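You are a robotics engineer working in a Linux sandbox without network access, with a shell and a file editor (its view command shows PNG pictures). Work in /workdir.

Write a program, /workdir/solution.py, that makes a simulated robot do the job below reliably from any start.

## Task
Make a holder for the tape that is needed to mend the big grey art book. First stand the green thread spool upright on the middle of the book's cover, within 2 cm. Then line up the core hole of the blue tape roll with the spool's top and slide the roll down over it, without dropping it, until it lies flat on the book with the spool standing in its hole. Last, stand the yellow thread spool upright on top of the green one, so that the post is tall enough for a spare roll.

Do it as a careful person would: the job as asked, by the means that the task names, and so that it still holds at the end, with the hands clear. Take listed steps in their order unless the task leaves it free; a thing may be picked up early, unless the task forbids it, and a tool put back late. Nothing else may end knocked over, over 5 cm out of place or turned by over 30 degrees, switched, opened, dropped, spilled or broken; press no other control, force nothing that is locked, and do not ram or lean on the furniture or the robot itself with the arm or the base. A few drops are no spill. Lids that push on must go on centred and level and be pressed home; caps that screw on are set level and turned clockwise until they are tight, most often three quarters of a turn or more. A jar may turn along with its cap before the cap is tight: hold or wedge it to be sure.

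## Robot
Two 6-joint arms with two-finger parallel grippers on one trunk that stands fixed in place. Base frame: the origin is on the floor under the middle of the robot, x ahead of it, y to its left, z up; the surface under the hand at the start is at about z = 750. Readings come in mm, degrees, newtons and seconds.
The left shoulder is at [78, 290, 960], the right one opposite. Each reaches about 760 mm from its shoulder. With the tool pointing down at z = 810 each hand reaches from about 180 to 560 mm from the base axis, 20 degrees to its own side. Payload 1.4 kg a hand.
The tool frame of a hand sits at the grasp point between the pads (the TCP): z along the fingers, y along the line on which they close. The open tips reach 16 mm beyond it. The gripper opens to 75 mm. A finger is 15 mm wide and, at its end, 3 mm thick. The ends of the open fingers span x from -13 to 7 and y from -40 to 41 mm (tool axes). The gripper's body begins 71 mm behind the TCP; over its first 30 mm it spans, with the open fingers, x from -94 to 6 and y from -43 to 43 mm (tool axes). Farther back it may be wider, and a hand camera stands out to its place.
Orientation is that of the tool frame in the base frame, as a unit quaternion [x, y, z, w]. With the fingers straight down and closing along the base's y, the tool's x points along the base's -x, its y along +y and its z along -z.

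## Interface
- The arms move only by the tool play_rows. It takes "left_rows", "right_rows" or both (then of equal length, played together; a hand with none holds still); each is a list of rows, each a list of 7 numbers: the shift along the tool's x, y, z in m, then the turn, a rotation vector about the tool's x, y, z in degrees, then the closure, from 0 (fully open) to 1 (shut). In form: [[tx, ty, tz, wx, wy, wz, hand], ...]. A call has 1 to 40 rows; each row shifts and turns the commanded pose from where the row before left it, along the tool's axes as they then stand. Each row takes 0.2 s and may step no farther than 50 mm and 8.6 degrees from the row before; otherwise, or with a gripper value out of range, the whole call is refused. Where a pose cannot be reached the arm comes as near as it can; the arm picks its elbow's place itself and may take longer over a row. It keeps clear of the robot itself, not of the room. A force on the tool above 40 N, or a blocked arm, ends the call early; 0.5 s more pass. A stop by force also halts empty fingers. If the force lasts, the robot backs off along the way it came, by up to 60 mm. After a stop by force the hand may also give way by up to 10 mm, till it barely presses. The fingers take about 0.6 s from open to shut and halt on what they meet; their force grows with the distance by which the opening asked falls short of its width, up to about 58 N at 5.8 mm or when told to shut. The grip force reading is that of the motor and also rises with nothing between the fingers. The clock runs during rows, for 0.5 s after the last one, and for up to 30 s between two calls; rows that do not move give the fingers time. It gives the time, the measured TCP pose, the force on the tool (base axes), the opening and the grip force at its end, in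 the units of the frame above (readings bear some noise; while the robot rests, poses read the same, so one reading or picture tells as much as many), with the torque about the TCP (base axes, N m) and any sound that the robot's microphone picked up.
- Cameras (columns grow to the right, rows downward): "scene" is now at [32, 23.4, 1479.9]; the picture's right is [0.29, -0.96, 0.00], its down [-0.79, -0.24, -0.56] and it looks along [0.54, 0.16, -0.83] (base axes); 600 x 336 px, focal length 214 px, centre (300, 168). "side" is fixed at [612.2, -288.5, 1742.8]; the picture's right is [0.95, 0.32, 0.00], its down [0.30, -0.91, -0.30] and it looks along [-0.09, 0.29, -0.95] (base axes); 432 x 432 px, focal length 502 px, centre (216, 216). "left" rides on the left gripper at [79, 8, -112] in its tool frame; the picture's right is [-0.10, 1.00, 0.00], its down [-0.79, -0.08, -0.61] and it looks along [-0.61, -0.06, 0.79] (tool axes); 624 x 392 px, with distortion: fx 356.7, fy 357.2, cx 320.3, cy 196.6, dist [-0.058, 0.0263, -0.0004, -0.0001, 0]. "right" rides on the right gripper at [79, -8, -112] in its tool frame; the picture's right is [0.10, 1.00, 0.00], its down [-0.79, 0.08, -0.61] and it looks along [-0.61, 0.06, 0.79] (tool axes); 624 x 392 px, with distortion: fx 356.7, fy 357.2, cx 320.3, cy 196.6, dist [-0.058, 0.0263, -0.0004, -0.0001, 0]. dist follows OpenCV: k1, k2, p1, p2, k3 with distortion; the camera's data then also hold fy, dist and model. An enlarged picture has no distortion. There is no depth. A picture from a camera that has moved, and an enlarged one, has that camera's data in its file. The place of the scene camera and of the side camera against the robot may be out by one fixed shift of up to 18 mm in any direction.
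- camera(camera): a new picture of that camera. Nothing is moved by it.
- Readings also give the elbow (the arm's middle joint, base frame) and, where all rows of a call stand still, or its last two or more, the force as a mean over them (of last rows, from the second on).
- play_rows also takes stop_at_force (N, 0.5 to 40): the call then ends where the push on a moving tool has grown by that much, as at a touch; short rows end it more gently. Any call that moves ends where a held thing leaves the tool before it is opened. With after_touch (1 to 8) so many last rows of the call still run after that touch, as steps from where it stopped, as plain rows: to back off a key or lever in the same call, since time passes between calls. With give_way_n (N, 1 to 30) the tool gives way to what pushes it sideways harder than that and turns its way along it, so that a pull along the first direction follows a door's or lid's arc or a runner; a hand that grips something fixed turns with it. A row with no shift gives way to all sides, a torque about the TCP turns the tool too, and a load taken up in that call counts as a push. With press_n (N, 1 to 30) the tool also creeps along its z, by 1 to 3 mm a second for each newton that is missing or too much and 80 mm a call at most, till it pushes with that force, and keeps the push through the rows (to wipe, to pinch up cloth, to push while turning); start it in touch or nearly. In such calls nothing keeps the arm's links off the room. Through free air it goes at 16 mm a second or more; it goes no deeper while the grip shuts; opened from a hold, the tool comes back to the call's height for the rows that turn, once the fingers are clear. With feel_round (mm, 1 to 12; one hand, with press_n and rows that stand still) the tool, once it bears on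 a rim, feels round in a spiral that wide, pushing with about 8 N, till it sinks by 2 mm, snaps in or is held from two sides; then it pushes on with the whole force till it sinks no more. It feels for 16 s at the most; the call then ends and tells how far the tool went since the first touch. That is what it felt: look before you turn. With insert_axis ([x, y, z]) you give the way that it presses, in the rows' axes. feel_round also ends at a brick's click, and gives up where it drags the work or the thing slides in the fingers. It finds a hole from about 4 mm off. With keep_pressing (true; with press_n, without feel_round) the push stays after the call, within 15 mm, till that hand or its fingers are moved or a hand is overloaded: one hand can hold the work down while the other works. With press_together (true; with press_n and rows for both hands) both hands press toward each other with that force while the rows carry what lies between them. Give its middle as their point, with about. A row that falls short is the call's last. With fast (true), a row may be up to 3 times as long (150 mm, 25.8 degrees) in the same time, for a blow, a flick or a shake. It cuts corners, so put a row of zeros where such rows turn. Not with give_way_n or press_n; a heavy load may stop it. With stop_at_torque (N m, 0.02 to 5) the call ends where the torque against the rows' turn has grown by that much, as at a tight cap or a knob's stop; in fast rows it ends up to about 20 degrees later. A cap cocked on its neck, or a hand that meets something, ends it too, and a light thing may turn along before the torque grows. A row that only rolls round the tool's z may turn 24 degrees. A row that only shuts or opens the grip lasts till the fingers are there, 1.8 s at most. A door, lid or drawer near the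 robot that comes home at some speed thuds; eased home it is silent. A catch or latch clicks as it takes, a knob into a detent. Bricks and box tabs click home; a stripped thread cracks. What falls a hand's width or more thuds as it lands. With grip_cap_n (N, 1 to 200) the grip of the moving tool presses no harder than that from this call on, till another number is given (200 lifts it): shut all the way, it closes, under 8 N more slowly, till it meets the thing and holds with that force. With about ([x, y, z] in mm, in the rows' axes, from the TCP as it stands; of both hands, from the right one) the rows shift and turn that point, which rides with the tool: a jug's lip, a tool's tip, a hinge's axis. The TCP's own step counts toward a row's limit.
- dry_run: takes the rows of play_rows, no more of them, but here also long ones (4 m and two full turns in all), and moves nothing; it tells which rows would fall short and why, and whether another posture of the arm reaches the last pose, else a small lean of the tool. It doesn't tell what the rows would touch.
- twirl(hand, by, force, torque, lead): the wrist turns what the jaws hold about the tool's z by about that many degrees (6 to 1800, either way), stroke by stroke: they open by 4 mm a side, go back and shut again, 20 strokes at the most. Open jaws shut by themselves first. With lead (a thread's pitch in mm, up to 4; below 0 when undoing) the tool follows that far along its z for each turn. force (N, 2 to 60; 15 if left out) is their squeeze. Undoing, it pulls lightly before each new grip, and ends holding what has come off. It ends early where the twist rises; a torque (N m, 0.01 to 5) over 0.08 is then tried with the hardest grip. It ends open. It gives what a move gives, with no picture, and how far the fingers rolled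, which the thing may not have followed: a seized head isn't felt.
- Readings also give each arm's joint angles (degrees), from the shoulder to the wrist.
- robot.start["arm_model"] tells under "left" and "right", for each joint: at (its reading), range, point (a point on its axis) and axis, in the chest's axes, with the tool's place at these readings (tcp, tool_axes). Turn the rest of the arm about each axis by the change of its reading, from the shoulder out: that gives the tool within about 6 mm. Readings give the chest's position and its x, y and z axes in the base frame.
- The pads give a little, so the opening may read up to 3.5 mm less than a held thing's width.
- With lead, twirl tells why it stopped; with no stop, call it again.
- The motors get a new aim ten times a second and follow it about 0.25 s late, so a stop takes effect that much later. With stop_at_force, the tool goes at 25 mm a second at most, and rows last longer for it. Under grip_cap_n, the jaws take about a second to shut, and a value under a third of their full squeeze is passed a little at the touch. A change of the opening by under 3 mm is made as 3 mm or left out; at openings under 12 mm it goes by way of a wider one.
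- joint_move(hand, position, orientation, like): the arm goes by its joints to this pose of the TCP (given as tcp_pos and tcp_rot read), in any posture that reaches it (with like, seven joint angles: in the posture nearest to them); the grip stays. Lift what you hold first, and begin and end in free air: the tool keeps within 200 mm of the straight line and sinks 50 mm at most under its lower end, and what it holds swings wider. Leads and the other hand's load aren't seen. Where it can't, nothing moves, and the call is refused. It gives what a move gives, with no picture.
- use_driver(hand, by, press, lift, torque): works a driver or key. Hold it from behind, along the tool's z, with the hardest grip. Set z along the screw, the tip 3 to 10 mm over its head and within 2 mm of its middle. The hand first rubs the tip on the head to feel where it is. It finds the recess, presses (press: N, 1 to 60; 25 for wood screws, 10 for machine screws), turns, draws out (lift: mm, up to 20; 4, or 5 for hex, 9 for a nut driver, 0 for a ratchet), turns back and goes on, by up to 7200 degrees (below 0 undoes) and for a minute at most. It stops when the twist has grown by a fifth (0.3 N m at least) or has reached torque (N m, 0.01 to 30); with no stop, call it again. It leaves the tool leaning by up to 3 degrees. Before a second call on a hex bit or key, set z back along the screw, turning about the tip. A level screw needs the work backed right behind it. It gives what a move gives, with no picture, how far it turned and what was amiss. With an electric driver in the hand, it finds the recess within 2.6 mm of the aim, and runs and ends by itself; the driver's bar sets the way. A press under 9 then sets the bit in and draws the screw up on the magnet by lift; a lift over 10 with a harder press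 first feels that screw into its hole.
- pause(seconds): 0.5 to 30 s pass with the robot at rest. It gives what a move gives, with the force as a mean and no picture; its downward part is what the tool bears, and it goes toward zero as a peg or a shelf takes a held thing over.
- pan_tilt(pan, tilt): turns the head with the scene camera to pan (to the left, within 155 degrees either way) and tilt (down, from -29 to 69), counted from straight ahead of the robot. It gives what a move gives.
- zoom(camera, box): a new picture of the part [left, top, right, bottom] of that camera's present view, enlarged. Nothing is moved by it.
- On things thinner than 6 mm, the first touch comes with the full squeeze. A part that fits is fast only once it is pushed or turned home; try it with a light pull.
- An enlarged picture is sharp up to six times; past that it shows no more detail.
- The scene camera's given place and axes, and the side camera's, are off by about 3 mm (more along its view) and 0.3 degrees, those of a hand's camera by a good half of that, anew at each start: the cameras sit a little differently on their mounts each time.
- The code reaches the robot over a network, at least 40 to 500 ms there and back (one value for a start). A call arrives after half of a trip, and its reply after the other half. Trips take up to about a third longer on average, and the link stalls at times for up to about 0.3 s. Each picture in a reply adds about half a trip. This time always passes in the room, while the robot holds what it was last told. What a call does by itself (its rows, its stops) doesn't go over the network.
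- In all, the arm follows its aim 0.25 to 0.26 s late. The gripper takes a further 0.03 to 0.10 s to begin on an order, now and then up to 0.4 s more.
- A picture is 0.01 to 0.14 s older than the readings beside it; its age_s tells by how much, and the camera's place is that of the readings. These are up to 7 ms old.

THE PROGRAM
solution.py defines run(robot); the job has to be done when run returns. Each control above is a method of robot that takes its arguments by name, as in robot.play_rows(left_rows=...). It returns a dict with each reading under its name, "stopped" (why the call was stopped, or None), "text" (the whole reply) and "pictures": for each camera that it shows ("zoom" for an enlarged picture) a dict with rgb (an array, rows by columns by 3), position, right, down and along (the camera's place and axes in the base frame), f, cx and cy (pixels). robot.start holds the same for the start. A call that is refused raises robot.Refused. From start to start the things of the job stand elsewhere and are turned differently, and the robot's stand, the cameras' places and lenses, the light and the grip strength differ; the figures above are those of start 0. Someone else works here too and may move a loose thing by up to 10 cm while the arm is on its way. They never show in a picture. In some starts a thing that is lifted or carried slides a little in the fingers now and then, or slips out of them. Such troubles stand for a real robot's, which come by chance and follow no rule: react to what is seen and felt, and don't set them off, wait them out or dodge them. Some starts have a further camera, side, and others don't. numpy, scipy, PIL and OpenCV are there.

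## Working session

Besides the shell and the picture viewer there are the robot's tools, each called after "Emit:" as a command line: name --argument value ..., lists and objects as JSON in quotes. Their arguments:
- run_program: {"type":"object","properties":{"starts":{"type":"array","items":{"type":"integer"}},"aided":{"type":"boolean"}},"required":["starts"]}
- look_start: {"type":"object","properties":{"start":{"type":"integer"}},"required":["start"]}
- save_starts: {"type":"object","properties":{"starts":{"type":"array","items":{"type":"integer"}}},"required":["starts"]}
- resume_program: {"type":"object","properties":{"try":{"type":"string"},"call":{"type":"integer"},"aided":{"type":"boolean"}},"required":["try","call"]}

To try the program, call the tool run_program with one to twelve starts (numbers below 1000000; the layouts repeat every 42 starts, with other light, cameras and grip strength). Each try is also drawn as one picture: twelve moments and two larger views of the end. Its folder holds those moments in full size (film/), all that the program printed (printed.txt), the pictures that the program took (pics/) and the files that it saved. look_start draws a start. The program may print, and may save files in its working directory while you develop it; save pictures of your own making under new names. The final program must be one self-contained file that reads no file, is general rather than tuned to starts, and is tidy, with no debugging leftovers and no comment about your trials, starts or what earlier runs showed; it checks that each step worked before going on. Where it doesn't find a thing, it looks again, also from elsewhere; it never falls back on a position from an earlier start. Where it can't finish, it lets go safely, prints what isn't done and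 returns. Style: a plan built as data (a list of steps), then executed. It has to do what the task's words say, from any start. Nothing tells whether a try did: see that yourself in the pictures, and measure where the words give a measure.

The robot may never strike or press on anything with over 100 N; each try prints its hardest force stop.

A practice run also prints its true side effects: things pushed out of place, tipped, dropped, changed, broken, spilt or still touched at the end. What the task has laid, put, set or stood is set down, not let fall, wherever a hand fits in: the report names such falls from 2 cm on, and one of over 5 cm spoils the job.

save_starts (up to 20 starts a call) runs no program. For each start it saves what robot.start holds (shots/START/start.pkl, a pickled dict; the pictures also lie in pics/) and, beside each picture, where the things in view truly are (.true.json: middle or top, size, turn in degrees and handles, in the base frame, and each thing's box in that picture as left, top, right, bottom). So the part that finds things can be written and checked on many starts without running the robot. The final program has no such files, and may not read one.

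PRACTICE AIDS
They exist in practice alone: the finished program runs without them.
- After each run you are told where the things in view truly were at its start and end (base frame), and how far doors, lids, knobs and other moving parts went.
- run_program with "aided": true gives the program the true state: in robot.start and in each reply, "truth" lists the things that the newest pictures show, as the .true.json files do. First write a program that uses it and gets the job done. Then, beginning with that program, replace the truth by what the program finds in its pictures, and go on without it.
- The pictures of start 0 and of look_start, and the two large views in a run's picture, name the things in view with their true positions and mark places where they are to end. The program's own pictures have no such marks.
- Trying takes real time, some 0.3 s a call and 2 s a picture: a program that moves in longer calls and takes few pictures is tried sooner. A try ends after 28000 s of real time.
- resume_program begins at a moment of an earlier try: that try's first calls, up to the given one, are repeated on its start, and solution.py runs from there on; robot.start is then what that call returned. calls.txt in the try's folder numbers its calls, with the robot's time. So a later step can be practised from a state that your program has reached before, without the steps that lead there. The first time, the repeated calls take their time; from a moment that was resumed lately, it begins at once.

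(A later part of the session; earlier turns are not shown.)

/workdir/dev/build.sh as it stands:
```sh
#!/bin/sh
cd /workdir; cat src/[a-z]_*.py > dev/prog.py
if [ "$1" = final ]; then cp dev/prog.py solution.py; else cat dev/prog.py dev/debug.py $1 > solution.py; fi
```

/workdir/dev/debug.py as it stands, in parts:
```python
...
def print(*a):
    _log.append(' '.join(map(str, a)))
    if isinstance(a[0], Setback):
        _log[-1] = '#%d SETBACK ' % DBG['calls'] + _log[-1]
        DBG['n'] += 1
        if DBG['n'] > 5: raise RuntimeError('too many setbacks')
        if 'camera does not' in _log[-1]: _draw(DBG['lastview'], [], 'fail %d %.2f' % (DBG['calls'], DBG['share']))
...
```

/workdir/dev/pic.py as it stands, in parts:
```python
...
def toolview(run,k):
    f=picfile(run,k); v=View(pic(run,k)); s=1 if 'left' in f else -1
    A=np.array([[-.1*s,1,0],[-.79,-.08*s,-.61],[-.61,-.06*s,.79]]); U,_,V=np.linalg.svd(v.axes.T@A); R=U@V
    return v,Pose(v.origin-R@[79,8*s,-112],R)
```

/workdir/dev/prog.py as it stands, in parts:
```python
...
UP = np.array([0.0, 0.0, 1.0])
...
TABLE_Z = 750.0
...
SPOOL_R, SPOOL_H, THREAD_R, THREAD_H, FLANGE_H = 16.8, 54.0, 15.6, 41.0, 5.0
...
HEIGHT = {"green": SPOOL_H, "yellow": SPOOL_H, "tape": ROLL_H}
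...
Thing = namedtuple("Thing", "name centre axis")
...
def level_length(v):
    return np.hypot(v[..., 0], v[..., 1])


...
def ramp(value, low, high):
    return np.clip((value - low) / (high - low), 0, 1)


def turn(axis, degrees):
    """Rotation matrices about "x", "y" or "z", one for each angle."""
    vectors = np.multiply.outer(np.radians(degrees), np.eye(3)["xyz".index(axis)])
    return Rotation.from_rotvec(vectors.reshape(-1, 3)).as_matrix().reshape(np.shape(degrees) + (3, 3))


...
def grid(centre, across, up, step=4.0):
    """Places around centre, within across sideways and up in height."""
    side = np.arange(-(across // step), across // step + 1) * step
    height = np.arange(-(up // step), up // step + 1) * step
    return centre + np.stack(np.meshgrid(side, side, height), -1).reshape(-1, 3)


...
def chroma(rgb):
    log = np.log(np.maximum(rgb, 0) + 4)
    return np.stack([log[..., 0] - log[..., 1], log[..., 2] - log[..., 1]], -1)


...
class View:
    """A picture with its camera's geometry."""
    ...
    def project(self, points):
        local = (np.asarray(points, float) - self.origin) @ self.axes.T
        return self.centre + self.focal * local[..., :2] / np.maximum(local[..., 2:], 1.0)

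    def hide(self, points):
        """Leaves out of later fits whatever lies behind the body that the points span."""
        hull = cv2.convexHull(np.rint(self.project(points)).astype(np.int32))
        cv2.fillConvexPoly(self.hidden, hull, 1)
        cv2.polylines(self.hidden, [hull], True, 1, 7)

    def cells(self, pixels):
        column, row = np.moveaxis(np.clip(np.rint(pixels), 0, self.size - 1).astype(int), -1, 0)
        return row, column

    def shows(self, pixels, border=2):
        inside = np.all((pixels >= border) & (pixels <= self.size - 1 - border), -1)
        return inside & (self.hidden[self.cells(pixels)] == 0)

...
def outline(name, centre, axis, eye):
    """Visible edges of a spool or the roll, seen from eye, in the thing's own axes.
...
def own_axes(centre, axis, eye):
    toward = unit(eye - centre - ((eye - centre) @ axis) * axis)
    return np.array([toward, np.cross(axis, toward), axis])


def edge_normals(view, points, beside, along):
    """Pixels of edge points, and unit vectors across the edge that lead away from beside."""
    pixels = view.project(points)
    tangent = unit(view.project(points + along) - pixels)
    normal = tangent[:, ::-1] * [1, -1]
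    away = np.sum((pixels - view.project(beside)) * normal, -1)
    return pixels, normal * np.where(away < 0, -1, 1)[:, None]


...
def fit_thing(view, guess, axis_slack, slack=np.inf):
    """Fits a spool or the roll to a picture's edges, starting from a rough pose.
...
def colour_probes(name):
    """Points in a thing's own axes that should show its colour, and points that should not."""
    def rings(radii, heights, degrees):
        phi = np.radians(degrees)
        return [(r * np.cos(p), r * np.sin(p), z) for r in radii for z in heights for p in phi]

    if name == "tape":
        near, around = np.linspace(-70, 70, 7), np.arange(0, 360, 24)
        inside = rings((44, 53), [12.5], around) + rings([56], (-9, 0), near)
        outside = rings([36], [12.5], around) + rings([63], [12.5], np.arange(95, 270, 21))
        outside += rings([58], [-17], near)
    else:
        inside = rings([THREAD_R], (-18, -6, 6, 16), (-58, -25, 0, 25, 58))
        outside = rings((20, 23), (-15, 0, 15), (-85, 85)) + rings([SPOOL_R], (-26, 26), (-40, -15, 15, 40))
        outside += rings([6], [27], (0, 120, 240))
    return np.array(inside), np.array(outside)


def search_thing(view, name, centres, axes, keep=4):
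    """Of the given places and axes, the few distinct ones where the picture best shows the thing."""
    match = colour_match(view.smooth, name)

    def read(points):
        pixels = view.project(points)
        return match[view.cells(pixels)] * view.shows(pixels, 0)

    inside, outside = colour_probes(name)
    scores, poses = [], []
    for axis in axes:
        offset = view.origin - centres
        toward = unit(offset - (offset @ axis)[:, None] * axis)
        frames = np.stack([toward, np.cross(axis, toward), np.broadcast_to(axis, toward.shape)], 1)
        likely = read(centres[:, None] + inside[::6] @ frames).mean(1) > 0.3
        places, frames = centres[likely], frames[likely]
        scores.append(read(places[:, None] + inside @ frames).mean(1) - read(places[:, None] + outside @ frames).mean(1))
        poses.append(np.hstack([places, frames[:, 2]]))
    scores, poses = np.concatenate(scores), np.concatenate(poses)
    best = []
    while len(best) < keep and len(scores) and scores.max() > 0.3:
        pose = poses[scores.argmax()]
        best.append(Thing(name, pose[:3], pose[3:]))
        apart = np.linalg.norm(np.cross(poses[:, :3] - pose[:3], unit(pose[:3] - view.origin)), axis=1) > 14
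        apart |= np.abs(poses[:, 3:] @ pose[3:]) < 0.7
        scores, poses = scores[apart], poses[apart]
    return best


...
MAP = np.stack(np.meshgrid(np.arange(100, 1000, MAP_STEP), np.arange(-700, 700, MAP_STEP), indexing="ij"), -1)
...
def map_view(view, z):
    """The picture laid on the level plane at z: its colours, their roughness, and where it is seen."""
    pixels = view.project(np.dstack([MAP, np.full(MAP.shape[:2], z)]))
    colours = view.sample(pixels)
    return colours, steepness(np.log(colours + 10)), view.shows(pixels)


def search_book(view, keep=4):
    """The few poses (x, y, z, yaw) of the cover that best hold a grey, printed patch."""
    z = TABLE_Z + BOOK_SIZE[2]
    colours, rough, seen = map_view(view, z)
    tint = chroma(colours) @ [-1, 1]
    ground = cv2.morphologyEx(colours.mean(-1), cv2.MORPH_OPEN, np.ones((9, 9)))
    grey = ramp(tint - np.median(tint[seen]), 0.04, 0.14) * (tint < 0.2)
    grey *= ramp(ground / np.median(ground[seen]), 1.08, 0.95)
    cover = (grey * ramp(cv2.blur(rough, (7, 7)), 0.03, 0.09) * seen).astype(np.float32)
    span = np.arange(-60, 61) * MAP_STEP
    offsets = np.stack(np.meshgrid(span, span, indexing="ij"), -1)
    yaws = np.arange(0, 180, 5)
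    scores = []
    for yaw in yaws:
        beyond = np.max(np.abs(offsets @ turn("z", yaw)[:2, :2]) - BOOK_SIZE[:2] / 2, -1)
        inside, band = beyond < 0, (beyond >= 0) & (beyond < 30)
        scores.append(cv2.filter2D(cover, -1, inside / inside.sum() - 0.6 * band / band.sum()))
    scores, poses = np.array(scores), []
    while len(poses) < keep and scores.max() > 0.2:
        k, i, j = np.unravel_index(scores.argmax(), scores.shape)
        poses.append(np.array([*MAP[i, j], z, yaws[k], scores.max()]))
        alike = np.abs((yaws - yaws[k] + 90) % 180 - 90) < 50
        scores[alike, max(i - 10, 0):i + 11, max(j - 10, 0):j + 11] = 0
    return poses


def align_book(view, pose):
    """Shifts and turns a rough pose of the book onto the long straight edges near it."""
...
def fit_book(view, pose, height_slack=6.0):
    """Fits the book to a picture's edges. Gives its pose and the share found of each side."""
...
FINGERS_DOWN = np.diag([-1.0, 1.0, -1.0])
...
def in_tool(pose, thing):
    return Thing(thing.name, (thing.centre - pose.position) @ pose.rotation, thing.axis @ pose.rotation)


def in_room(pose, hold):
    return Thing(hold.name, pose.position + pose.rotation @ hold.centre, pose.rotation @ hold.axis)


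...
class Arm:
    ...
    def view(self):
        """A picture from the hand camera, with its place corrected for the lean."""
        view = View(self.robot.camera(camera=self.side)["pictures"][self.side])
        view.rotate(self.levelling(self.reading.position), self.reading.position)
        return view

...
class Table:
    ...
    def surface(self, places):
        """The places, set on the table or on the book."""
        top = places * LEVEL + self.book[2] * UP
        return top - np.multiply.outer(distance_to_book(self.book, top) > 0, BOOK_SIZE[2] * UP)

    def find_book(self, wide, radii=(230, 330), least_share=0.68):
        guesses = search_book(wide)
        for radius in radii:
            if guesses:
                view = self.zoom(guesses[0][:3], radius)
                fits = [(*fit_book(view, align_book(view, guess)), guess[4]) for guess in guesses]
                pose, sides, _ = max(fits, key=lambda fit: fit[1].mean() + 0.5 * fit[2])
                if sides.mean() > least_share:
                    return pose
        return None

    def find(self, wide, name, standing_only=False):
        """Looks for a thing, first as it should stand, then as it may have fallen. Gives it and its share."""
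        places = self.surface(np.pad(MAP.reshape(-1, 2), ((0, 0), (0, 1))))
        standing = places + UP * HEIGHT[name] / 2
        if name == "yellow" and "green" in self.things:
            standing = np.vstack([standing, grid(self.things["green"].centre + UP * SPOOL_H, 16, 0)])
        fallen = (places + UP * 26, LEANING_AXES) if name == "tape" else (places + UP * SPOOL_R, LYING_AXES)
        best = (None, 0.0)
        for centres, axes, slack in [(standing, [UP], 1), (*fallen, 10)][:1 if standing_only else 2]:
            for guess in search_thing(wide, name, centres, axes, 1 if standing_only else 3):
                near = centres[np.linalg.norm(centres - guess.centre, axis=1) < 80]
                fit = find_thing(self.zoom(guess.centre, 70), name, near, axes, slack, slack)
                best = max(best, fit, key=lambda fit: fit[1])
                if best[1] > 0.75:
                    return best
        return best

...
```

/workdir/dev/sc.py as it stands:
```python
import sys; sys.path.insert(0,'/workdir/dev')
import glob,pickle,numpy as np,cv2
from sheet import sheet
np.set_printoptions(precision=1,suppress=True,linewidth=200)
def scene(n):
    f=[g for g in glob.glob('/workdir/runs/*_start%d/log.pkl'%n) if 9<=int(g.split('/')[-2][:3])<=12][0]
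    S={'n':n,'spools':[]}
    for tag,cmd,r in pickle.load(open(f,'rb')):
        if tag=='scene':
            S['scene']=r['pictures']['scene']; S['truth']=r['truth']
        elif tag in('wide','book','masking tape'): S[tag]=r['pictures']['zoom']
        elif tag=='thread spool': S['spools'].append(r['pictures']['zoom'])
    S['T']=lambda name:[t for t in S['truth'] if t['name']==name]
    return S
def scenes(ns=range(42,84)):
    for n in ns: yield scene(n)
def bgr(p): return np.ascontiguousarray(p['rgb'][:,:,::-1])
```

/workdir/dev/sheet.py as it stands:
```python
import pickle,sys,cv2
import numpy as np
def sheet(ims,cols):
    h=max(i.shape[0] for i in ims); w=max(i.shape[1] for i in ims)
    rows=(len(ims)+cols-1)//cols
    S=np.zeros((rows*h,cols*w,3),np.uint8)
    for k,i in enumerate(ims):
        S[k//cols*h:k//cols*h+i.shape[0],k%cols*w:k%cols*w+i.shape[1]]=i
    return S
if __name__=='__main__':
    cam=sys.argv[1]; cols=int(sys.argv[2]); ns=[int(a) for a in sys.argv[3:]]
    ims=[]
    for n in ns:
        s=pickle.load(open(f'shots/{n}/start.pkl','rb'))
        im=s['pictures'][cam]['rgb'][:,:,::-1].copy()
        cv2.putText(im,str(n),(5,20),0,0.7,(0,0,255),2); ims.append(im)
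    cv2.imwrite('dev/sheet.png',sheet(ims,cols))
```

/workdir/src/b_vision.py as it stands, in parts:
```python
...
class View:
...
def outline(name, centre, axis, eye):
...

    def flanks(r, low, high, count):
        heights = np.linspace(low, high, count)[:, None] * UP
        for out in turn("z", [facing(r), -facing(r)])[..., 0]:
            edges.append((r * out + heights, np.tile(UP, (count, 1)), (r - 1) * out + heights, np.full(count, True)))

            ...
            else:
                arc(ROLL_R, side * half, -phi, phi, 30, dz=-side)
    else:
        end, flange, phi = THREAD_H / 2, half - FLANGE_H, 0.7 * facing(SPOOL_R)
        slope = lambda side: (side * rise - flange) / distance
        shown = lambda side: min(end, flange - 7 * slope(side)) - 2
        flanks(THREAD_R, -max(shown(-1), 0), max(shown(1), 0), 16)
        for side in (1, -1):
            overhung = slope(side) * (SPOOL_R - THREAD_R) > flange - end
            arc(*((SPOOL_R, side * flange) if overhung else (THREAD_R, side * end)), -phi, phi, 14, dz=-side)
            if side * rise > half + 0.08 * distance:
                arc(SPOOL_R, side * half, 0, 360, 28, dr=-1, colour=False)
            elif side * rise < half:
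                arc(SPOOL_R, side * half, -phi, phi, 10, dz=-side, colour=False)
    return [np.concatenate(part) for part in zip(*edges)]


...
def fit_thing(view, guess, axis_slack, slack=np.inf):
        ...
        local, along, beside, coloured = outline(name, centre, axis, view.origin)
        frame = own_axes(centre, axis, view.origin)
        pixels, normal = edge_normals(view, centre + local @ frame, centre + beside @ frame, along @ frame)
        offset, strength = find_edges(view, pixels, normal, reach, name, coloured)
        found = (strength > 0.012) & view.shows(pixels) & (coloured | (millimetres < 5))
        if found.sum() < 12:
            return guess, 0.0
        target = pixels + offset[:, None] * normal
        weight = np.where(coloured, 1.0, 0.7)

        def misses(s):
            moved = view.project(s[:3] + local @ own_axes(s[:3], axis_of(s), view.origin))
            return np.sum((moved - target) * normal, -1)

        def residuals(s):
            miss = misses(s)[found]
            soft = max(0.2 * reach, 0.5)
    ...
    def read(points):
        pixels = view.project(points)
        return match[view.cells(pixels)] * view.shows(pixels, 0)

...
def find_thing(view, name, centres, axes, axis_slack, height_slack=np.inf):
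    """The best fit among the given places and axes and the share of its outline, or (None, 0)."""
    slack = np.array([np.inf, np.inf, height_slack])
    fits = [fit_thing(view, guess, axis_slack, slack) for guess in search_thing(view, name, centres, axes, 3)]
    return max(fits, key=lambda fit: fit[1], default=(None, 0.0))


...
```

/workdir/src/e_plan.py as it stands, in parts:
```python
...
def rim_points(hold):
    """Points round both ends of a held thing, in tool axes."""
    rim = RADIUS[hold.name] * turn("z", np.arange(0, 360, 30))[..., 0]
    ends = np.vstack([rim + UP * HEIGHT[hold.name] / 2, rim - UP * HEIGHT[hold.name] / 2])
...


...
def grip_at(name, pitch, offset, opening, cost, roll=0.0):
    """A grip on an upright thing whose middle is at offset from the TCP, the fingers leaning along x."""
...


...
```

View /workdir/dev/sheet.png

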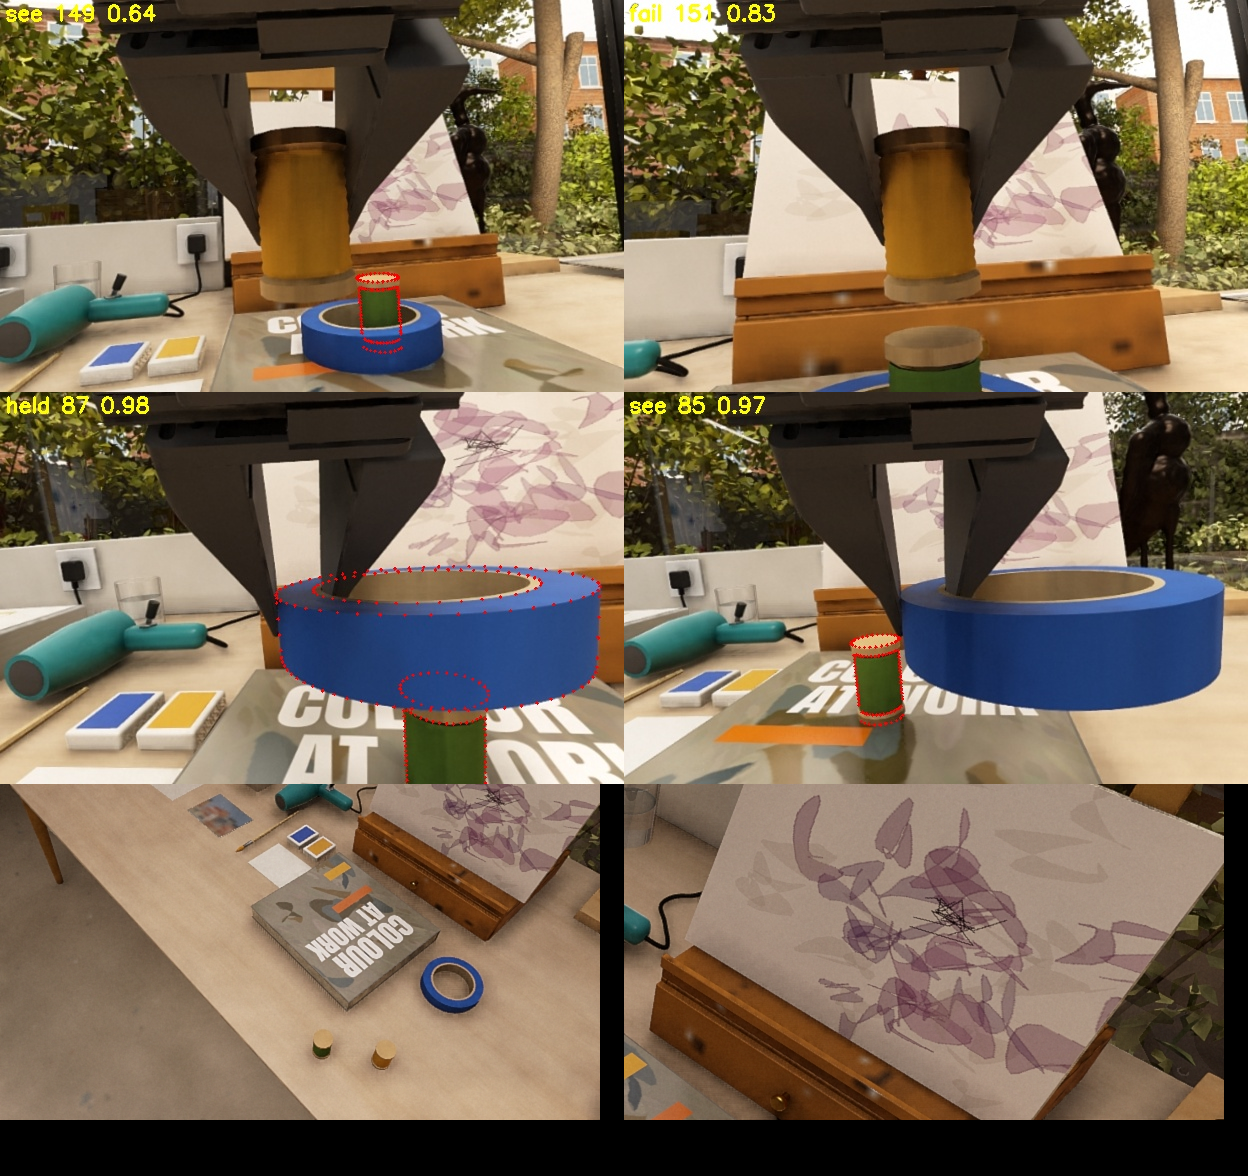

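```bash
cd /workdir; cat dev/pic.py; cat > dev/t9.py <<'E'
import sys,json,cv2,numpy as np
from prog import *
from sheet import sheet
np.set_printoptions(precision=2,suppress=True,linewidth=200)
def load(f):
    p=json.load(open(f+'.json')); p['rgb']=cv2.imread(f+'.png')[...,::-1]; return p
if __name__=='__main__':
    v=View(load(sys.argv[1]))
    for g in search_book(v,6): 
        p,s=fit_book(v,align_book(v,g)); print(g,p,s)
    z=TABLE_Z+36
    colours, rough, seen = map_view(v, z)
    tint = chroma(colours) @ [-1, 1]
    ground = cv2.morphologyEx(colours.mean(-1), cv2.MORPH_OPEN, np.ones((9, 9)))
    a=ramp(tint - np.median(tint[seen]), 0.04, 0.14) * (tint < 0.2); b=ramp(ground / np.median(ground[seen]), 1.08, 0.95); c=ramp(cv2.blur(rough, (7, 7)), 0.03, 0.09)
    g=lambda a: cv2.cvtColor((a*255).clip(0,255).astype(np.uint8),cv2.COLOR_GRAY2BGR)
    cv2.imwrite('sheet.png',sheet([np.ascontiguousarray(i[::-1,::-1]) for i in (colours[...,::-1].astype(np.uint8),g(a),g(b),g(c))]+[cv2.resize(cv2.imread('/workdir/runs/016_start9/d%s.jpg'%k),(350,220)) for k in('124_see','126_fail','130_see','132_fail')],4))
E
cd dev; python3 t9.py ../runs/016_start37/pics/007_zoom; cat ../runs/016_start37/pics/007_zoom.json
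```

```text
import sys; sys.path.insert(0,'/workdir/dev')
import json,glob,cv2,numpy as np
from prog import *
np.set_printoptions(precision=1,suppress=True,linewidth=200)
def picfile(run,k):
    calls=[int(l.split()[0]) for l in open('/workdir/runs/%s/calls.txt'%run) if l.split()[-1] in('camera','zoom')]
    return [f for f in sorted(glob.glob('/workdir/runs/%s/pics/*.png'%run)) if '/000_' not in f][calls.index(k)]
def pic(run,k):
    f=picfile(run,k); c=json.load(open(f[:-4]+'.json')); c['rgb']=cv2.imread(f)[:,:,::-1]; return c
def toolview(run,k):
    f=picfile(run,k); v=View(pic(run,k)); s=1 if 'left' in f else -1
    A=np.array([[-.1*s,1,0],[-.79,-.08*s,-.61],[-.61,-.06*s,.79]]); U,_,V=np.linalg.svd(v.axes.T@A); R=U@V
    return v,Pose(v.origin-R@[79,8*s,-112],R)
[ 960.   -452.    786.     90.      0.35] [ 914.31 -498.01  787.6    87.64] [0.36 0.31 0.39 0.44]
[ 960.   -440.    786.     25.      0.33] [ 902.29 -427.98  784.64   37.12] [0.44 0.47 0.25 0.5 ]
[ 996.   -500.    786.     50.      0.33] [ 977.32 -451.77  785.92   57.06] [0.   0.42 0.33 0.11]
[ 996.   -500.    786.    130.      0.33] [ 996.   -557.02  786.14  140.67] [0.44 1.   0.06 0.28]
[ 916.   -452.    786.     90.      0.32] [ 903.61 -493.94  788.23   83.86] [0.53 0.36 0.39 0.22]
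[ 964.   -408.    786.     90.      0.31] [ 924.2  -370.23  784.04   91.06] [0.28 0.44 0.39 0.44]
{"position": [36.5, 3.3, 1481.0], "right": [0.0399, -0.9992, 0.0], "down": [-0.8173, -0.0327, -0.5752], "along": [0.5748, 0.023, -0.818], "f": 426.0, "cx": 289.7, "cy": 164.5, "age_s": 0.032}
```

View /workdir/dev/sheet.png

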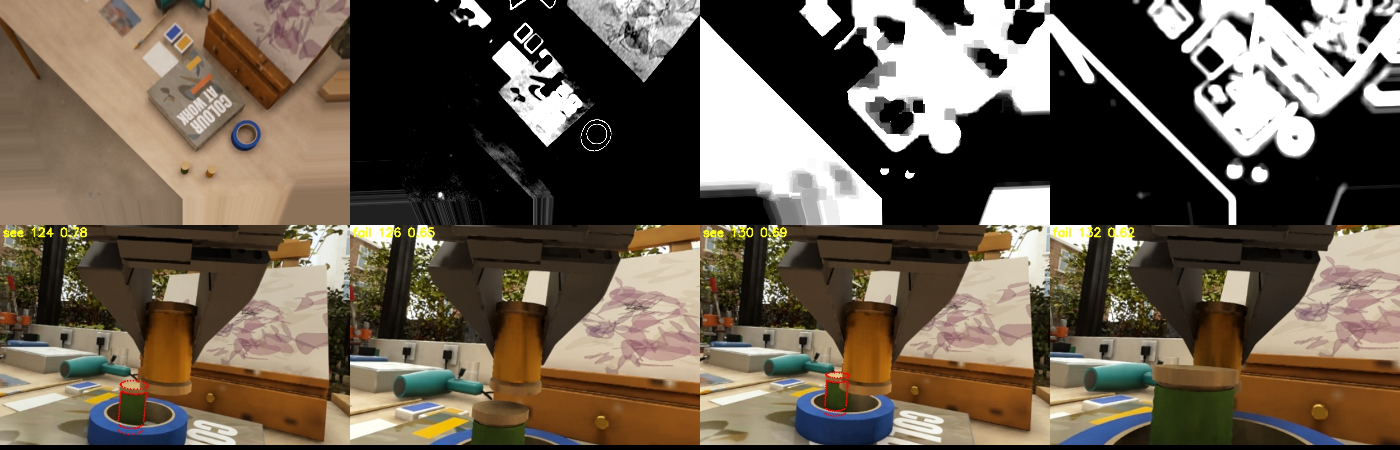

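```bash
cd /workdir/dev; cat > t10.py <<'E'
from pic import *
from sheet import sheet
ims=[]
def draw(v,ts,box,sc=3):
    x0,y0,x1,y1=box; im=cv2.resize(v.rgb[y0:y1,x0:x1,::-1].astype(np.uint8),None,fx=sc,fy=sc,interpolation=cv2.INTER_CUBIC)
    for t in ts:
        l,_,b,col=outline(t.name,t.centre,t.axis,v.origin)
        for x,y in (v.project(t.centre+l@own_axes(t.centre,t.axis,v.origin))-[x0,y0]+.5)*sc-.5: cv2.circle(im,(int(x),int(y)),1,(0,0,255),-1)
    return np.ascontiguousarray(im[::-1,::-1])
for run,k in(('016_start30',151),('016_start30',157),('016_start30',164),('016_start9',126)):
    v,P=toolview(run,k); g=in_room(P,grip_at('yellow',53,(-6,0,-2),0,0).hold); y,s=fit_thing(v,g,10); print(k,'Y',in_tool(P,y).centre,in_tool(P,y).axis*57,'%.2f'%s)
    v.hide(rim_points(y)); best=(None,0)
    for dz in(5,12,20,28):
        for dy in (0,10,-10):
            t,s=fit_thing(v,Thing('green',y.centre-(54+dz)*y.axis+dy*P.rotation[:,1],y.axis),.3,6.); 
            if s>0: print('   ',dz,dy,'%.2f'%s,(t.centre-y.centre+54*y.axis)@np.array([np.cross(y.axis,P.rotation[:,1]),P.rotation[:,1],y.axis]).T)
            if s>best[1]: best=(t,s)
    ims.append(draw(v,[y]+([best[0]] if best[0] else []),(240,0,400,290),2.4))
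cv2.imwrite('sheet.png',sheet(ims,4))
E
python3 t10.py
```

```text
151 Y [ 6.   0.6 -5.3] [-48.5  -1.6 -29.9] 0.82
    12 0 0.52 [ -1.2   1.3 -15.4]
    20 0 0.52 [ -1.6   1.3 -15.6]
157 Y [ 6.4  0.6 -5.5] [-49.3  -1.9 -28.6] 0.87
    5 0 0.45 [ -0.4  -1.1 -11.5]
    12 0 0.50 [ -1.5  -1.1 -11.9]
    12 -10 0.45 [ -1.2  -1.2 -11.8]
164 Y [ 5.4  0.4 -5.4] [-46.9  -1.3 -32.3] 0.78
    5 0 0.62 [  0.6  -1.2 -11.5]
    5 -10 0.62 [  0.6  -1.2 -11.5]
    12 0 0.62 [  0.4  -1.2 -11.6]
    12 -10 0.62 [  0.3  -1.3 -11.6]
126 Y [ 3.8  0.8 -1.1] [-44.3  -0.1 -35.9] 0.67
    12 0 0.57 [13.1  7.  -8.1]
    12 10 0.43 [  1.5  10.2 -13.9]
    20 0 0.38 [ -2.3   6.8 -16.1]
    20 10 0.40 [ -0.1  10.6 -14.6]
```

View /workdir/dev/sheet.png

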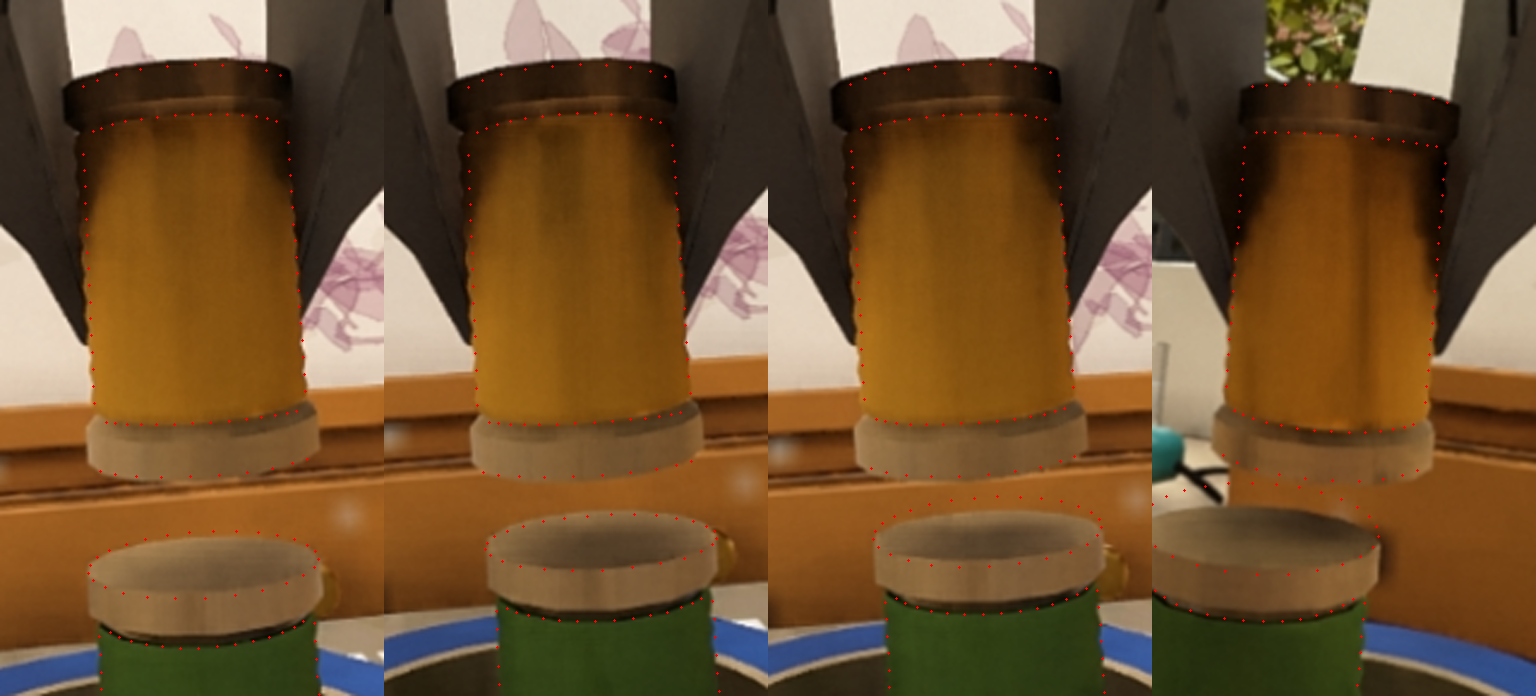

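```bash
cd /workdir/dev; cat > t11.py <<'E'
from pic import *
import re
for run in sys.argv[1:]:
    out=[];seq=[]
    for l in open('/workdir/runs/%s/dbg.txt'%run):
        m=re.match(r'#\d+ TAKE (\w+).*pitch (\d+)',l)
        if m: seq.append([m.group(1),int(m.group(2)),None,[]])
        m=re.match(r'  #(\d+) (see|held) (\w+)',l)
        if m and seq and m.group(3)==seq[-1][0]:
            if m.group(2)=='see': seq[-1][2]=int(m.group(1))
            else: seq[-1][3].append(int(m.group(1)))
    for name,p,k0,ks in seq:
        if name=='tape' or not ks: continue
        line=''
        for k in [k0]+ks[:5]:
            v,P=toolview(run,k); R=turn('y',-p)@FINGERS_DOWN
            if k==k0: g=in_room(P,grip_at(name,p,(-4,0,-2),0,0).hold); t,s=find_thing(v,name,grid(g.centre,12,12,3),[g.axis],5); h0=in_tool(P,t)
            else: t,s=fit_thing(v,in_room(P,h0),10)
            h=in_tool(P,t); line+=' | %.2f %s %s'%(s,R@(h.centre-27*h.axis),(R@h.axis*57)[:2])
        print(name[0],line)
E
python3 t11.py 016_start30 016_start9 015_start30 015_start9
cd ..; python3 - <<'E'
p='src/b_vision.py'; s=open(p).read()
s=s.replace('''    def flanks(r, low, high, count):''','''    def flanks(r, low, high, count, colour=True):''').replace("(r - 1) * out + heights, np.full(count, True)))","(r - 1) * out + heights, np.full(count, colour)))")
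s=s.replace('''            overhung = slope''','''            flanks(SPOOL_R, side * (flange + 1), side * (half - 1), 4, colour=False)
            overhung = slope''')
s=s.replace("weight = np.where(coloured, 1.0, 0.7)","weight = np.where(coloured, 1.0, 0.8) * np.minimum(strength / 0.07, 1)")
open(p,'w').write(s)
E
dev/build.sh; cd dev; echo; python3 t11.py 016_start30 016_start9 015_start30 015_start9
```

```text
g  | 1.00 [  2.4   2.4 -26.5] [-2.4 -0.6] | 0.87 [ -0.1   0.8 -26.7] [-2.8  0. ] | 1.00 [ -0.1   0.9 -26.5] [-3.6 -0.4]
y  | 1.00 [ -4.2   0.1 -27.9] [-1.4  0.2] | 0.97 [ -6.8   0.7 -29.2] [-1.4 -0.2] | 0.92 [ -7.4   0.7 -29. ] [-1.2 -0.5]
y  | 1.00 [ -8.    1.  -28.5] [-2.  -0.2] | 0.65 [ -9.1   1.4 -27.6] [ 0.2 -1.1] | 0.77 [ -8.2   0.8 -28. ] [ 1.  -0.6] | 0.82 [ -9.2   1.3 -28.5] [ 3.3 -1.6] | 0.83 [ -9.2   1.2 -27.8] [ 0.7 -0.9] | 0.83 [ -9.1   1.1 -28.4] [ 3.  -1.5]
g  | 1.00 [ -1.6   3.  -29.5] [-0.2  0. ] | 0.95 [ -4.4   0.  -30.1] [ 4.3 -0.5] | 0.80 [ -2.6  -0.2 -29.2] [-0.8  0.6]
y  | 0.97 [ -1.3   2.9 -29.2] [-1.5  0.2] | 0.80 [ -3.1   0.7 -29.4] [-1.5  0. ] | 0.65 [ -3.6   0.  -29.8] [0.2 0.6] | 0.67 [ -1.7   0.8 -29.3] [-3.1 -0.2] | 0.82 [ -5.4  -0.  -30.5] [3.9 0.8] | 0.58 [ 30.6   7.4 -26.4] [ 4.4 -2.3]
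g  | 1.00 [ -4.2   1.9 -27.1] [-2.3 -0.4] | 0.93 [ -6.5   1.1 -28.1] [-2.7 -0.4] | 1.00 [ -6.4   1.2 -28.1] [-2.7 -0.6]
g  | 1.00 [ -0.9   1.7 -30. ] [-0.1 -0.1] | 0.95 [ -2.1   0.3 -30.4] [ 2.4 -0.6] | 0.77 [ -1.1   0.  -29.7] [-1.5  0.2]

g  | 1.00 [  2.3   2.5 -26.3] [-3.  -0.6] | 0.93 [ -0.3   0.8 -26.3] [-4.  -0.1] | 0.98 [ -0.2   1.  -26.2] [-4.3 -0.3]
y  | 1.00 [ -4.3   0.1 -27.8] [-1.6  0.1] | 0.95 [ -6.9   0.8 -29.1] [-1.4 -0.5] | 0.93 [ -7.2   0.8 -29. ] [-1.6 -0.6]
y  | 1.00 [ -9.2   1.1 -29. ] [-0.4 -0.4] | 0.63 [ -9.7   1.2 -27.6] [-1.  -0.4] | 0.85 [ -8.8   1.5 -27.6] [ 0.1 -1.2] | 0.77 [ -8.9   1.2 -27.6] [-0.2 -0.6] | 0.82 [ -9.3   1.2 -27.7] [ 0.6 -1. ] | 0.77 [ -8.5   0.9 -27.5] [-0.8 -0.5]
g  | 1.00 [ -1.6   3.  -29.4] [-0.5 -0. ] | 0.88 [ -2.8  -0.3 -29. ] [-1.2  0.6] | 0.80 [ -2.8  -0.2 -29.1] [-1.5  0.4]
y  | 0.92 [ -2.1   2.9 -28.9] [-3.6 -0.5] | 0.80 [ -3.2   0.7 -29.2] [-2.  -0.3] | 0.62 [ -3.2   0.1 -29.4] [-1.8  0.6] | 0.70 [ -2.3   0.8 -29.2] [-3.2 -0.4] | 0.82 [ -5.6   0.4 -30.1] [ 2.3 -0. ] | 0.40 [ -1.    1.6 -23.5] [ 9.2 -0.4]
g  | 1.00 [ -4.2   1.9 -27. ] [-2.8 -0.4] | 0.93 [ -6.8   1.  -27.9] [-3.6 -0.3] | 1.00 [ -6.4   1.2 -28.1] [-2.7 -0.5]
g  | 1.00 [ -1.1   1.7 -30. ] [-0.1 -0.1] | 0.88 [ -2.    0.  -29.9] [0.3 0.1] | 0.78 [ -1.8   0.  -29.8] [-0.3  0.1]
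```

```bash
cd /workdir; python3 - <<'E'
p='src/b_vision.py'; s=open(p).read()
s=s.replace('''        pixels = view.project(points)
        return match[view.cells(pixels)] * view.shows(pixels, 0)
''','''        pixels = view.project(points)
        shown = view.shows(pixels, 0)
        return np.sum(match[view.cells(pixels)] * shown, 1) / np.maximum(shown.sum(1), 0.35 * points.shape[1])
''')
s=s.replace('''read(centres[:, None] + inside[::6] @ frames).mean(1) > 0.3''','''read(centres[:, None] + inside[::-6] @ frames) > 0.3''')
s=s.replace('''read(places[:, None] + inside @ frames).mean(1) - read(places[:, None] + outside @ frames).mean(1)''','''read(places[:, None] + inside @ frames) - read(places[:, None] + outside @ frames)''')
s=s.replace("(-18, -6, 6, 16), (-58, -25, 0, 25, 58))","(-18, -7, 4, 14, 18), (-58, -25, 0, 25, 58))")
s=s.replace("rings((20, 23), (-15, 0, 15), (-85, 85)) + rings([SPOOL_R], (-26, 26)","rings((19, 22), (-16, 0, 16), (-85, 85)) + rings([SPOOL_R], (-26, 25)")
s=s.replace("def search_book(view, keep=4):","def search_book(view, keep=8):")
s=s.replace("ramp(ground / np.median(ground[seen]), 1.08, 0.95)","ramp(ground / np.percentile(ground[seen], 75), 1.02, 0.9)")
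s=s.replace("scores[alike, max(i - 10, 0):i + 11, max(j - 10, 0):j + 11] = 0","scores[alike, max(i - 25, 0):i + 26, max(j - 25, 0):j + 26] = 0")
s=s.replace("scores.max() > 0.2:","scores.max() > 0.15:")
open(p,'w').write(s)
p='src/d_survey.py'; s=open(p).read()
a=s.index('    def find_book'); b=s.index('    def find(')
s=s[:a]+'''    def find_book(self, wide, radii=(230, 330), least_share=0.68):
        def best_fit(view, guesses):
            fits = [(*fit_book(view, align_book(view, guess)), guess[4]) for guess in guesses]
            return max(fits, key=lambda fit: fit[1].mean() + 0.5 * fit[2])[:2]

        guesses = search_book(wide)
        if guesses:
            middle = best_fit(wide, guesses)[0][:3]
            for radius in radii:
                near = [guess for guess in guesses if level_length(guess[:3] - middle) < 120]
                pose, sides = best_fit(self.zoom(middle, radius), near or guesses)
                if sides.mean() > least_share:
                    return pose
        return None

'''+s[b:]
open(p,'w').write(s)
E
dev/build.sh; cd dev; python3 t9.py ../runs/016_start37/pics/007_zoom; cat > t12.py <<'E'
from sc import *
from prog import *
import time
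for S in scenes():
    v=View(S['wide']); vb=View(S['book']); t0=time.time()
    class T(Table):
        def zoom(s,p,r): return vb
    tb=T(None); tb.book=tb.find_book(v); t1=time.time()-t0
    B=S['T']('art book')[0]; G=search_book(v); bm=np.array(B['middle'])
    rank=[k for k,g in enumerate(G) if level_length(g[:3]-bm)<60]
    if tb.book is None: print(S['n'],'NO BOOK'); continue
    F=sorted([(fit_book(v,align_book(v,g))[1].mean()+.5*g[4],k in rank) for k,g in enumerate(G)],reverse=True)
    P=tb.surface(np.pad(MAP.reshape(-1,2),((0,0),(0,1)))); line=''
    tr=[np.array(t['middle'])-bm for t in S['T']('thread spool')+S['T']('masking tape')]
    for n in HEIGHT:
        g=search_thing(v,n,P+UP*HEIGHT[n]/2,[UP],1)[0]; t,s=find_thing(v,n,P+UP*HEIGHT[n]/2,[UP],1,1)
        line+=' %s %.0f/%.1f s%.2f'%(n[0],min(level_length(g.centre-tb.book[:3]-k) for k in tr),min(level_length(t.centre-tb.book[:3]-k) for k in tr),s)
    print(S['n'],'rank',rank[:1],len(G),'true %.2f false %.2f'%(max(f for f,t in F if t),max([f for f,t in F if not t]+[0])),'%.0f'%level_length(tb.book[:3]-bm),line,'%.1fs'%t1)
E
python3 t12.py
```

```text
[604.   -84.   786.   130.     0.44] [603.61 -85.93 790.81 131.98] [0.92 1.   0.89 0.83]
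[580.  -92.  786.   40.    0.4] [ 605.28 -114.95  784.25   42.15] [0.17 0.78 0.92 0.44]
[ 964.   -448.    786.     90.      0.38] [ 921.46 -402.29  786.93   83.7 ] [0.31 0.33 0.39 0.33]
[ 968.   -468.    786.     40.      0.36] [ 955.86 -454.37  785.16   44.99] [0.06 0.64 0.31 0.06]
[ 996.   -496.    786.    140.      0.34] [ 995.85 -556.93  786.21  140.67] [0.47 1.   0.06 0.33]
[ 868.   -448.    786.    140.      0.32] [ 830.74 -429.13  786.21  135.41] [1.   0.56 0.28 0.17]Traceback (most recent call last):
  File "/workdir/dev/t12.py", line 9, in <module>
    B=S['T']('art book')[0]; G=search_book(v); bm=np.array(B['middle'])
                                                           ~^^^^^^^^^^
KeyError: 'middle'
```

```bash
cd /workdir/dev; python3 -c "
from sc import *
print(scene(42)['T']('art book'))"
```

```text
[{'name': 'art book', 'centre': [647.0, 142.0, 768.0], 'size': [260.0, 300.0, 36.0], 'yaw': 89.0, 'tilt': 0, 'foot_top_z': [750.0, 786.0]}]
```

```bash
cd /workdir/dev; sed -i "s/\['middle'\]/['centre']/g" t12.py; python3 t12.py
```

```text
42 rank [0] 8 true 1.15 false 0.67 14  g 3/2.3 s0.70 y 3/2.5 s0.70 t 4/2.9 s0.98 0.9s
43 rank [0] 8 true 1.09 false 0.61 7  g 2/0.3 s0.73 y 4/0.4 s0.77 t 2/0.6 s1.00 1.0s
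44 rank [0] 8 true 1.20 false 0.68 6  g 5/0.6 s0.68 y 3/0.5 s0.75 t 1/1.5 s0.98 1.0s
45 rank [0] 8 true 1.23 false 0.81 9  g 4/0.8 s0.67 y 1/1.0 s0.73 t 5/0.7 s0.99 0.9s
46 rank [0] 8 true 1.19 false 0.67 11  g 5/3.7 s0.75 y 3/4.7 s0.80 t 8/6.1 s0.99 0.9s
47 rank [0] 8 true 1.18 false 0.76 11  g 3/0.2 s0.73 y 1/0.3 s0.78 t 2/1.5 s1.00 1.0s
48 rank [0] 8 true 0.96 false 0.63 14  g 4/1.3 s0.78 y 3/2.3 s0.68 t 3/2.4 s0.99 0.9s
49 rank [0] 8 true 1.20 false 0.62 13  g 3/2.4 s0.77 y 1/2.4 s0.85 t 2/1.5 s0.99 1.0s
50 rank [0] 8 true 1.15 false 0.55 8  g 3/1.9 s0.68 y 4/3.1 s0.83 t 9/1.6 s0.97 1.0s
51 rank [0] 8 true 1.18 false 0.76 9  g 3/1.0 s0.72 y 3/2.5 s0.82 t 2/1.1 s0.98 1.1s
52 rank [0] 8 true 1.14 false 0.47 8  g 3/0.5 s0.73 y 2/0.3 s0.67 t 3/1.2 s0.98 1.0s
53 rank [0] 8 true 1.18 false 0.71 13  g 3/2.3 s0.70 y 4/2.7 s0.73 t 3/3.0 s0.99 1.0s
54 rank [0] 8 true 1.03 false 0.66 7  g 3/0.7 s0.72 y 2/0.2 s0.73 t 2/1.5 s0.98 1.0s
55 rank [0] 8 true 1.11 false 0.74 16  g 4/1.8 s0.75 y 6/3.9 s0.83 t 5/4.1 s0.98 0.9s
56 rank [0] 8 true 1.19 false 0.66 9  g 2/1.0 s0.72 y 2/1.5 s0.82 t 1/0.2 s0.99 0.9s
57 rank [0] 8 true 1.25 false 0.66 8  g 1/3.7 s0.70 y 8/5.2 s0.77 t 2/2.4 s1.00 1.0s
58 rank [0] 8 true 1.26 false 0.74 9  g 3/1.9 s0.75 y 2/2.9 s0.75 t 3/3.2 s1.00 1.0s
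59 rank [0] 8 true 1.03 false 0.58 9  g 3/2.6 s0.80 y 5/2.6 s0.77 t 3/3.1 s1.00 1.1s
60 rank [0] 8 true 1.25 false 0.69 13  g 4/1.9 s0.63 y 3/2.2 s0.63 t 4/0.5 s0.98 0.8s
61 rank [0] 8 true 1.27 false 0.57 10  g 6/0.7 s0.73 y 1/1.3 s0.70 t 2/1.2 s0.99 1.1s
62 rank [0] 8 true 1.19 false 0.73 6  g 6/2.0 s0.70 y 3/3.1 s0.73 t 2/3.2 s0.99 1.2s
63 rank [0] 8 true 1.15 false 0.74 8  g 2/3.1 s0.77 y 3/3.6 s0.67 t 3/2.3 s0.98 0.9s
64 rank [0] 8 true 1.25 false 0.78 13  g 1/0.6 s0.68 y 4/0.5 s0.68 t 3/1.4 s0.98 1.1s
65 rank [0] 8 true 1.15 false 0.57 4  g 2/1.5 s0.67 y 4/1.8 s0.77 t 2/0.7 s0.99 0.8s
66 rank [0] 8 true 1.17 false 0.65 11  g 2/1.5 s0.82 y 4/2.7 s0.73 t 1/1.1 s0.99 1.1s
67 rank [0] 8 true 1.19 false 0.64 11  g 6/3.5 s0.77 y 6/4.0 s0.72 t 2/1.5 s0.99 1.0s
68 rank [0] 8 true 1.02 false 0.68 12  g 4/1.1 s0.67 y 7/1.1 s0.60 t 1/2.7 s0.98 0.9s
69 rank [0] 8 true 1.25 false 0.69 11  g 4/2.9 s0.73 y 4/3.3 s0.73 t 3/2.5 s0.98 1.1s
70 rank [0] 8 true 1.10 false 0.61 8  g 3/0.9 s0.75 y 2/2.8 s0.82 t 1/0.6 s1.00 0.9s
71 rank [0] 8 true 1.25 false 0.60 13  g 2/3.2 s0.65 y 6/4.1 s0.68 t 3/2.7 s0.99 1.0s
72 rank [0] 8 true 1.16 false 0.74 14  g 2/1.2 s0.75 y 3/2.2 s0.73 t 2/0.2 s1.00 1.4s
73 rank [0] 8 true 1.16 false 0.70 10  g 4/3.6 s0.67 y 6/4.7 s0.78 t 8/2.7 s0.99 1.0s
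74 rank [0] 8 true 1.22 false 0.72 15  g 4/1.9 s0.67 y 2/2.4 s0.67 t 3/2.8 s0.99 0.9s
75 rank [0] 8 true 1.25 false 0.64 4  g 2/0.5 s0.68 y 2/0.5 s0.73 t 4/1.5 s0.97 1.0s
76 rank [0] 8 true 1.16 false 0.68 14  g 3/0.8 s0.77 y 4/2.7 s0.78 t 6/0.3 s1.00 0.8s
77 rank [0] 8 true 0.89 false 0.71 8  g 5/2.0 s0.67 y 445/2.5 s0.78 t 7/1.0 s0.98 1.0s
78 rank [0] 8 true 1.13 false 0.65 12  g 3/0.7 s0.80 y 3/1.6 s0.83 t 1/1.9 s0.98 0.9s
79 rank [0] 8 true 1.24 false 0.74 4  g 1/1.0 s0.58 y 3/1.1 s0.63 t 2/1.2 s0.99 1.0s
80 rank [0] 8 true 1.16 false 0.79 9  g 1/1.8 s0.70 y 2/2.0 s0.82 t 1/0.5 s0.99 1.1s
81 rank [0] 8 true 1.19 false 0.65 11  g 5/3.8 s0.75 y 6/5.3 s0.82 t 3/2.6 s1.00 1.0s
82 rank [0] 8 true 1.21 false 0.66 12  g 2/1.5 s0.68 y 3/2.3 s0.70 t 2/0.4 s0.99 1.0s
83 rank [0] 8 true 0.95 false 0.73 11  g 3/2.2 s0.70 y 4/2.4 s0.73 t 5/1.6 s0.99 0.9s
```

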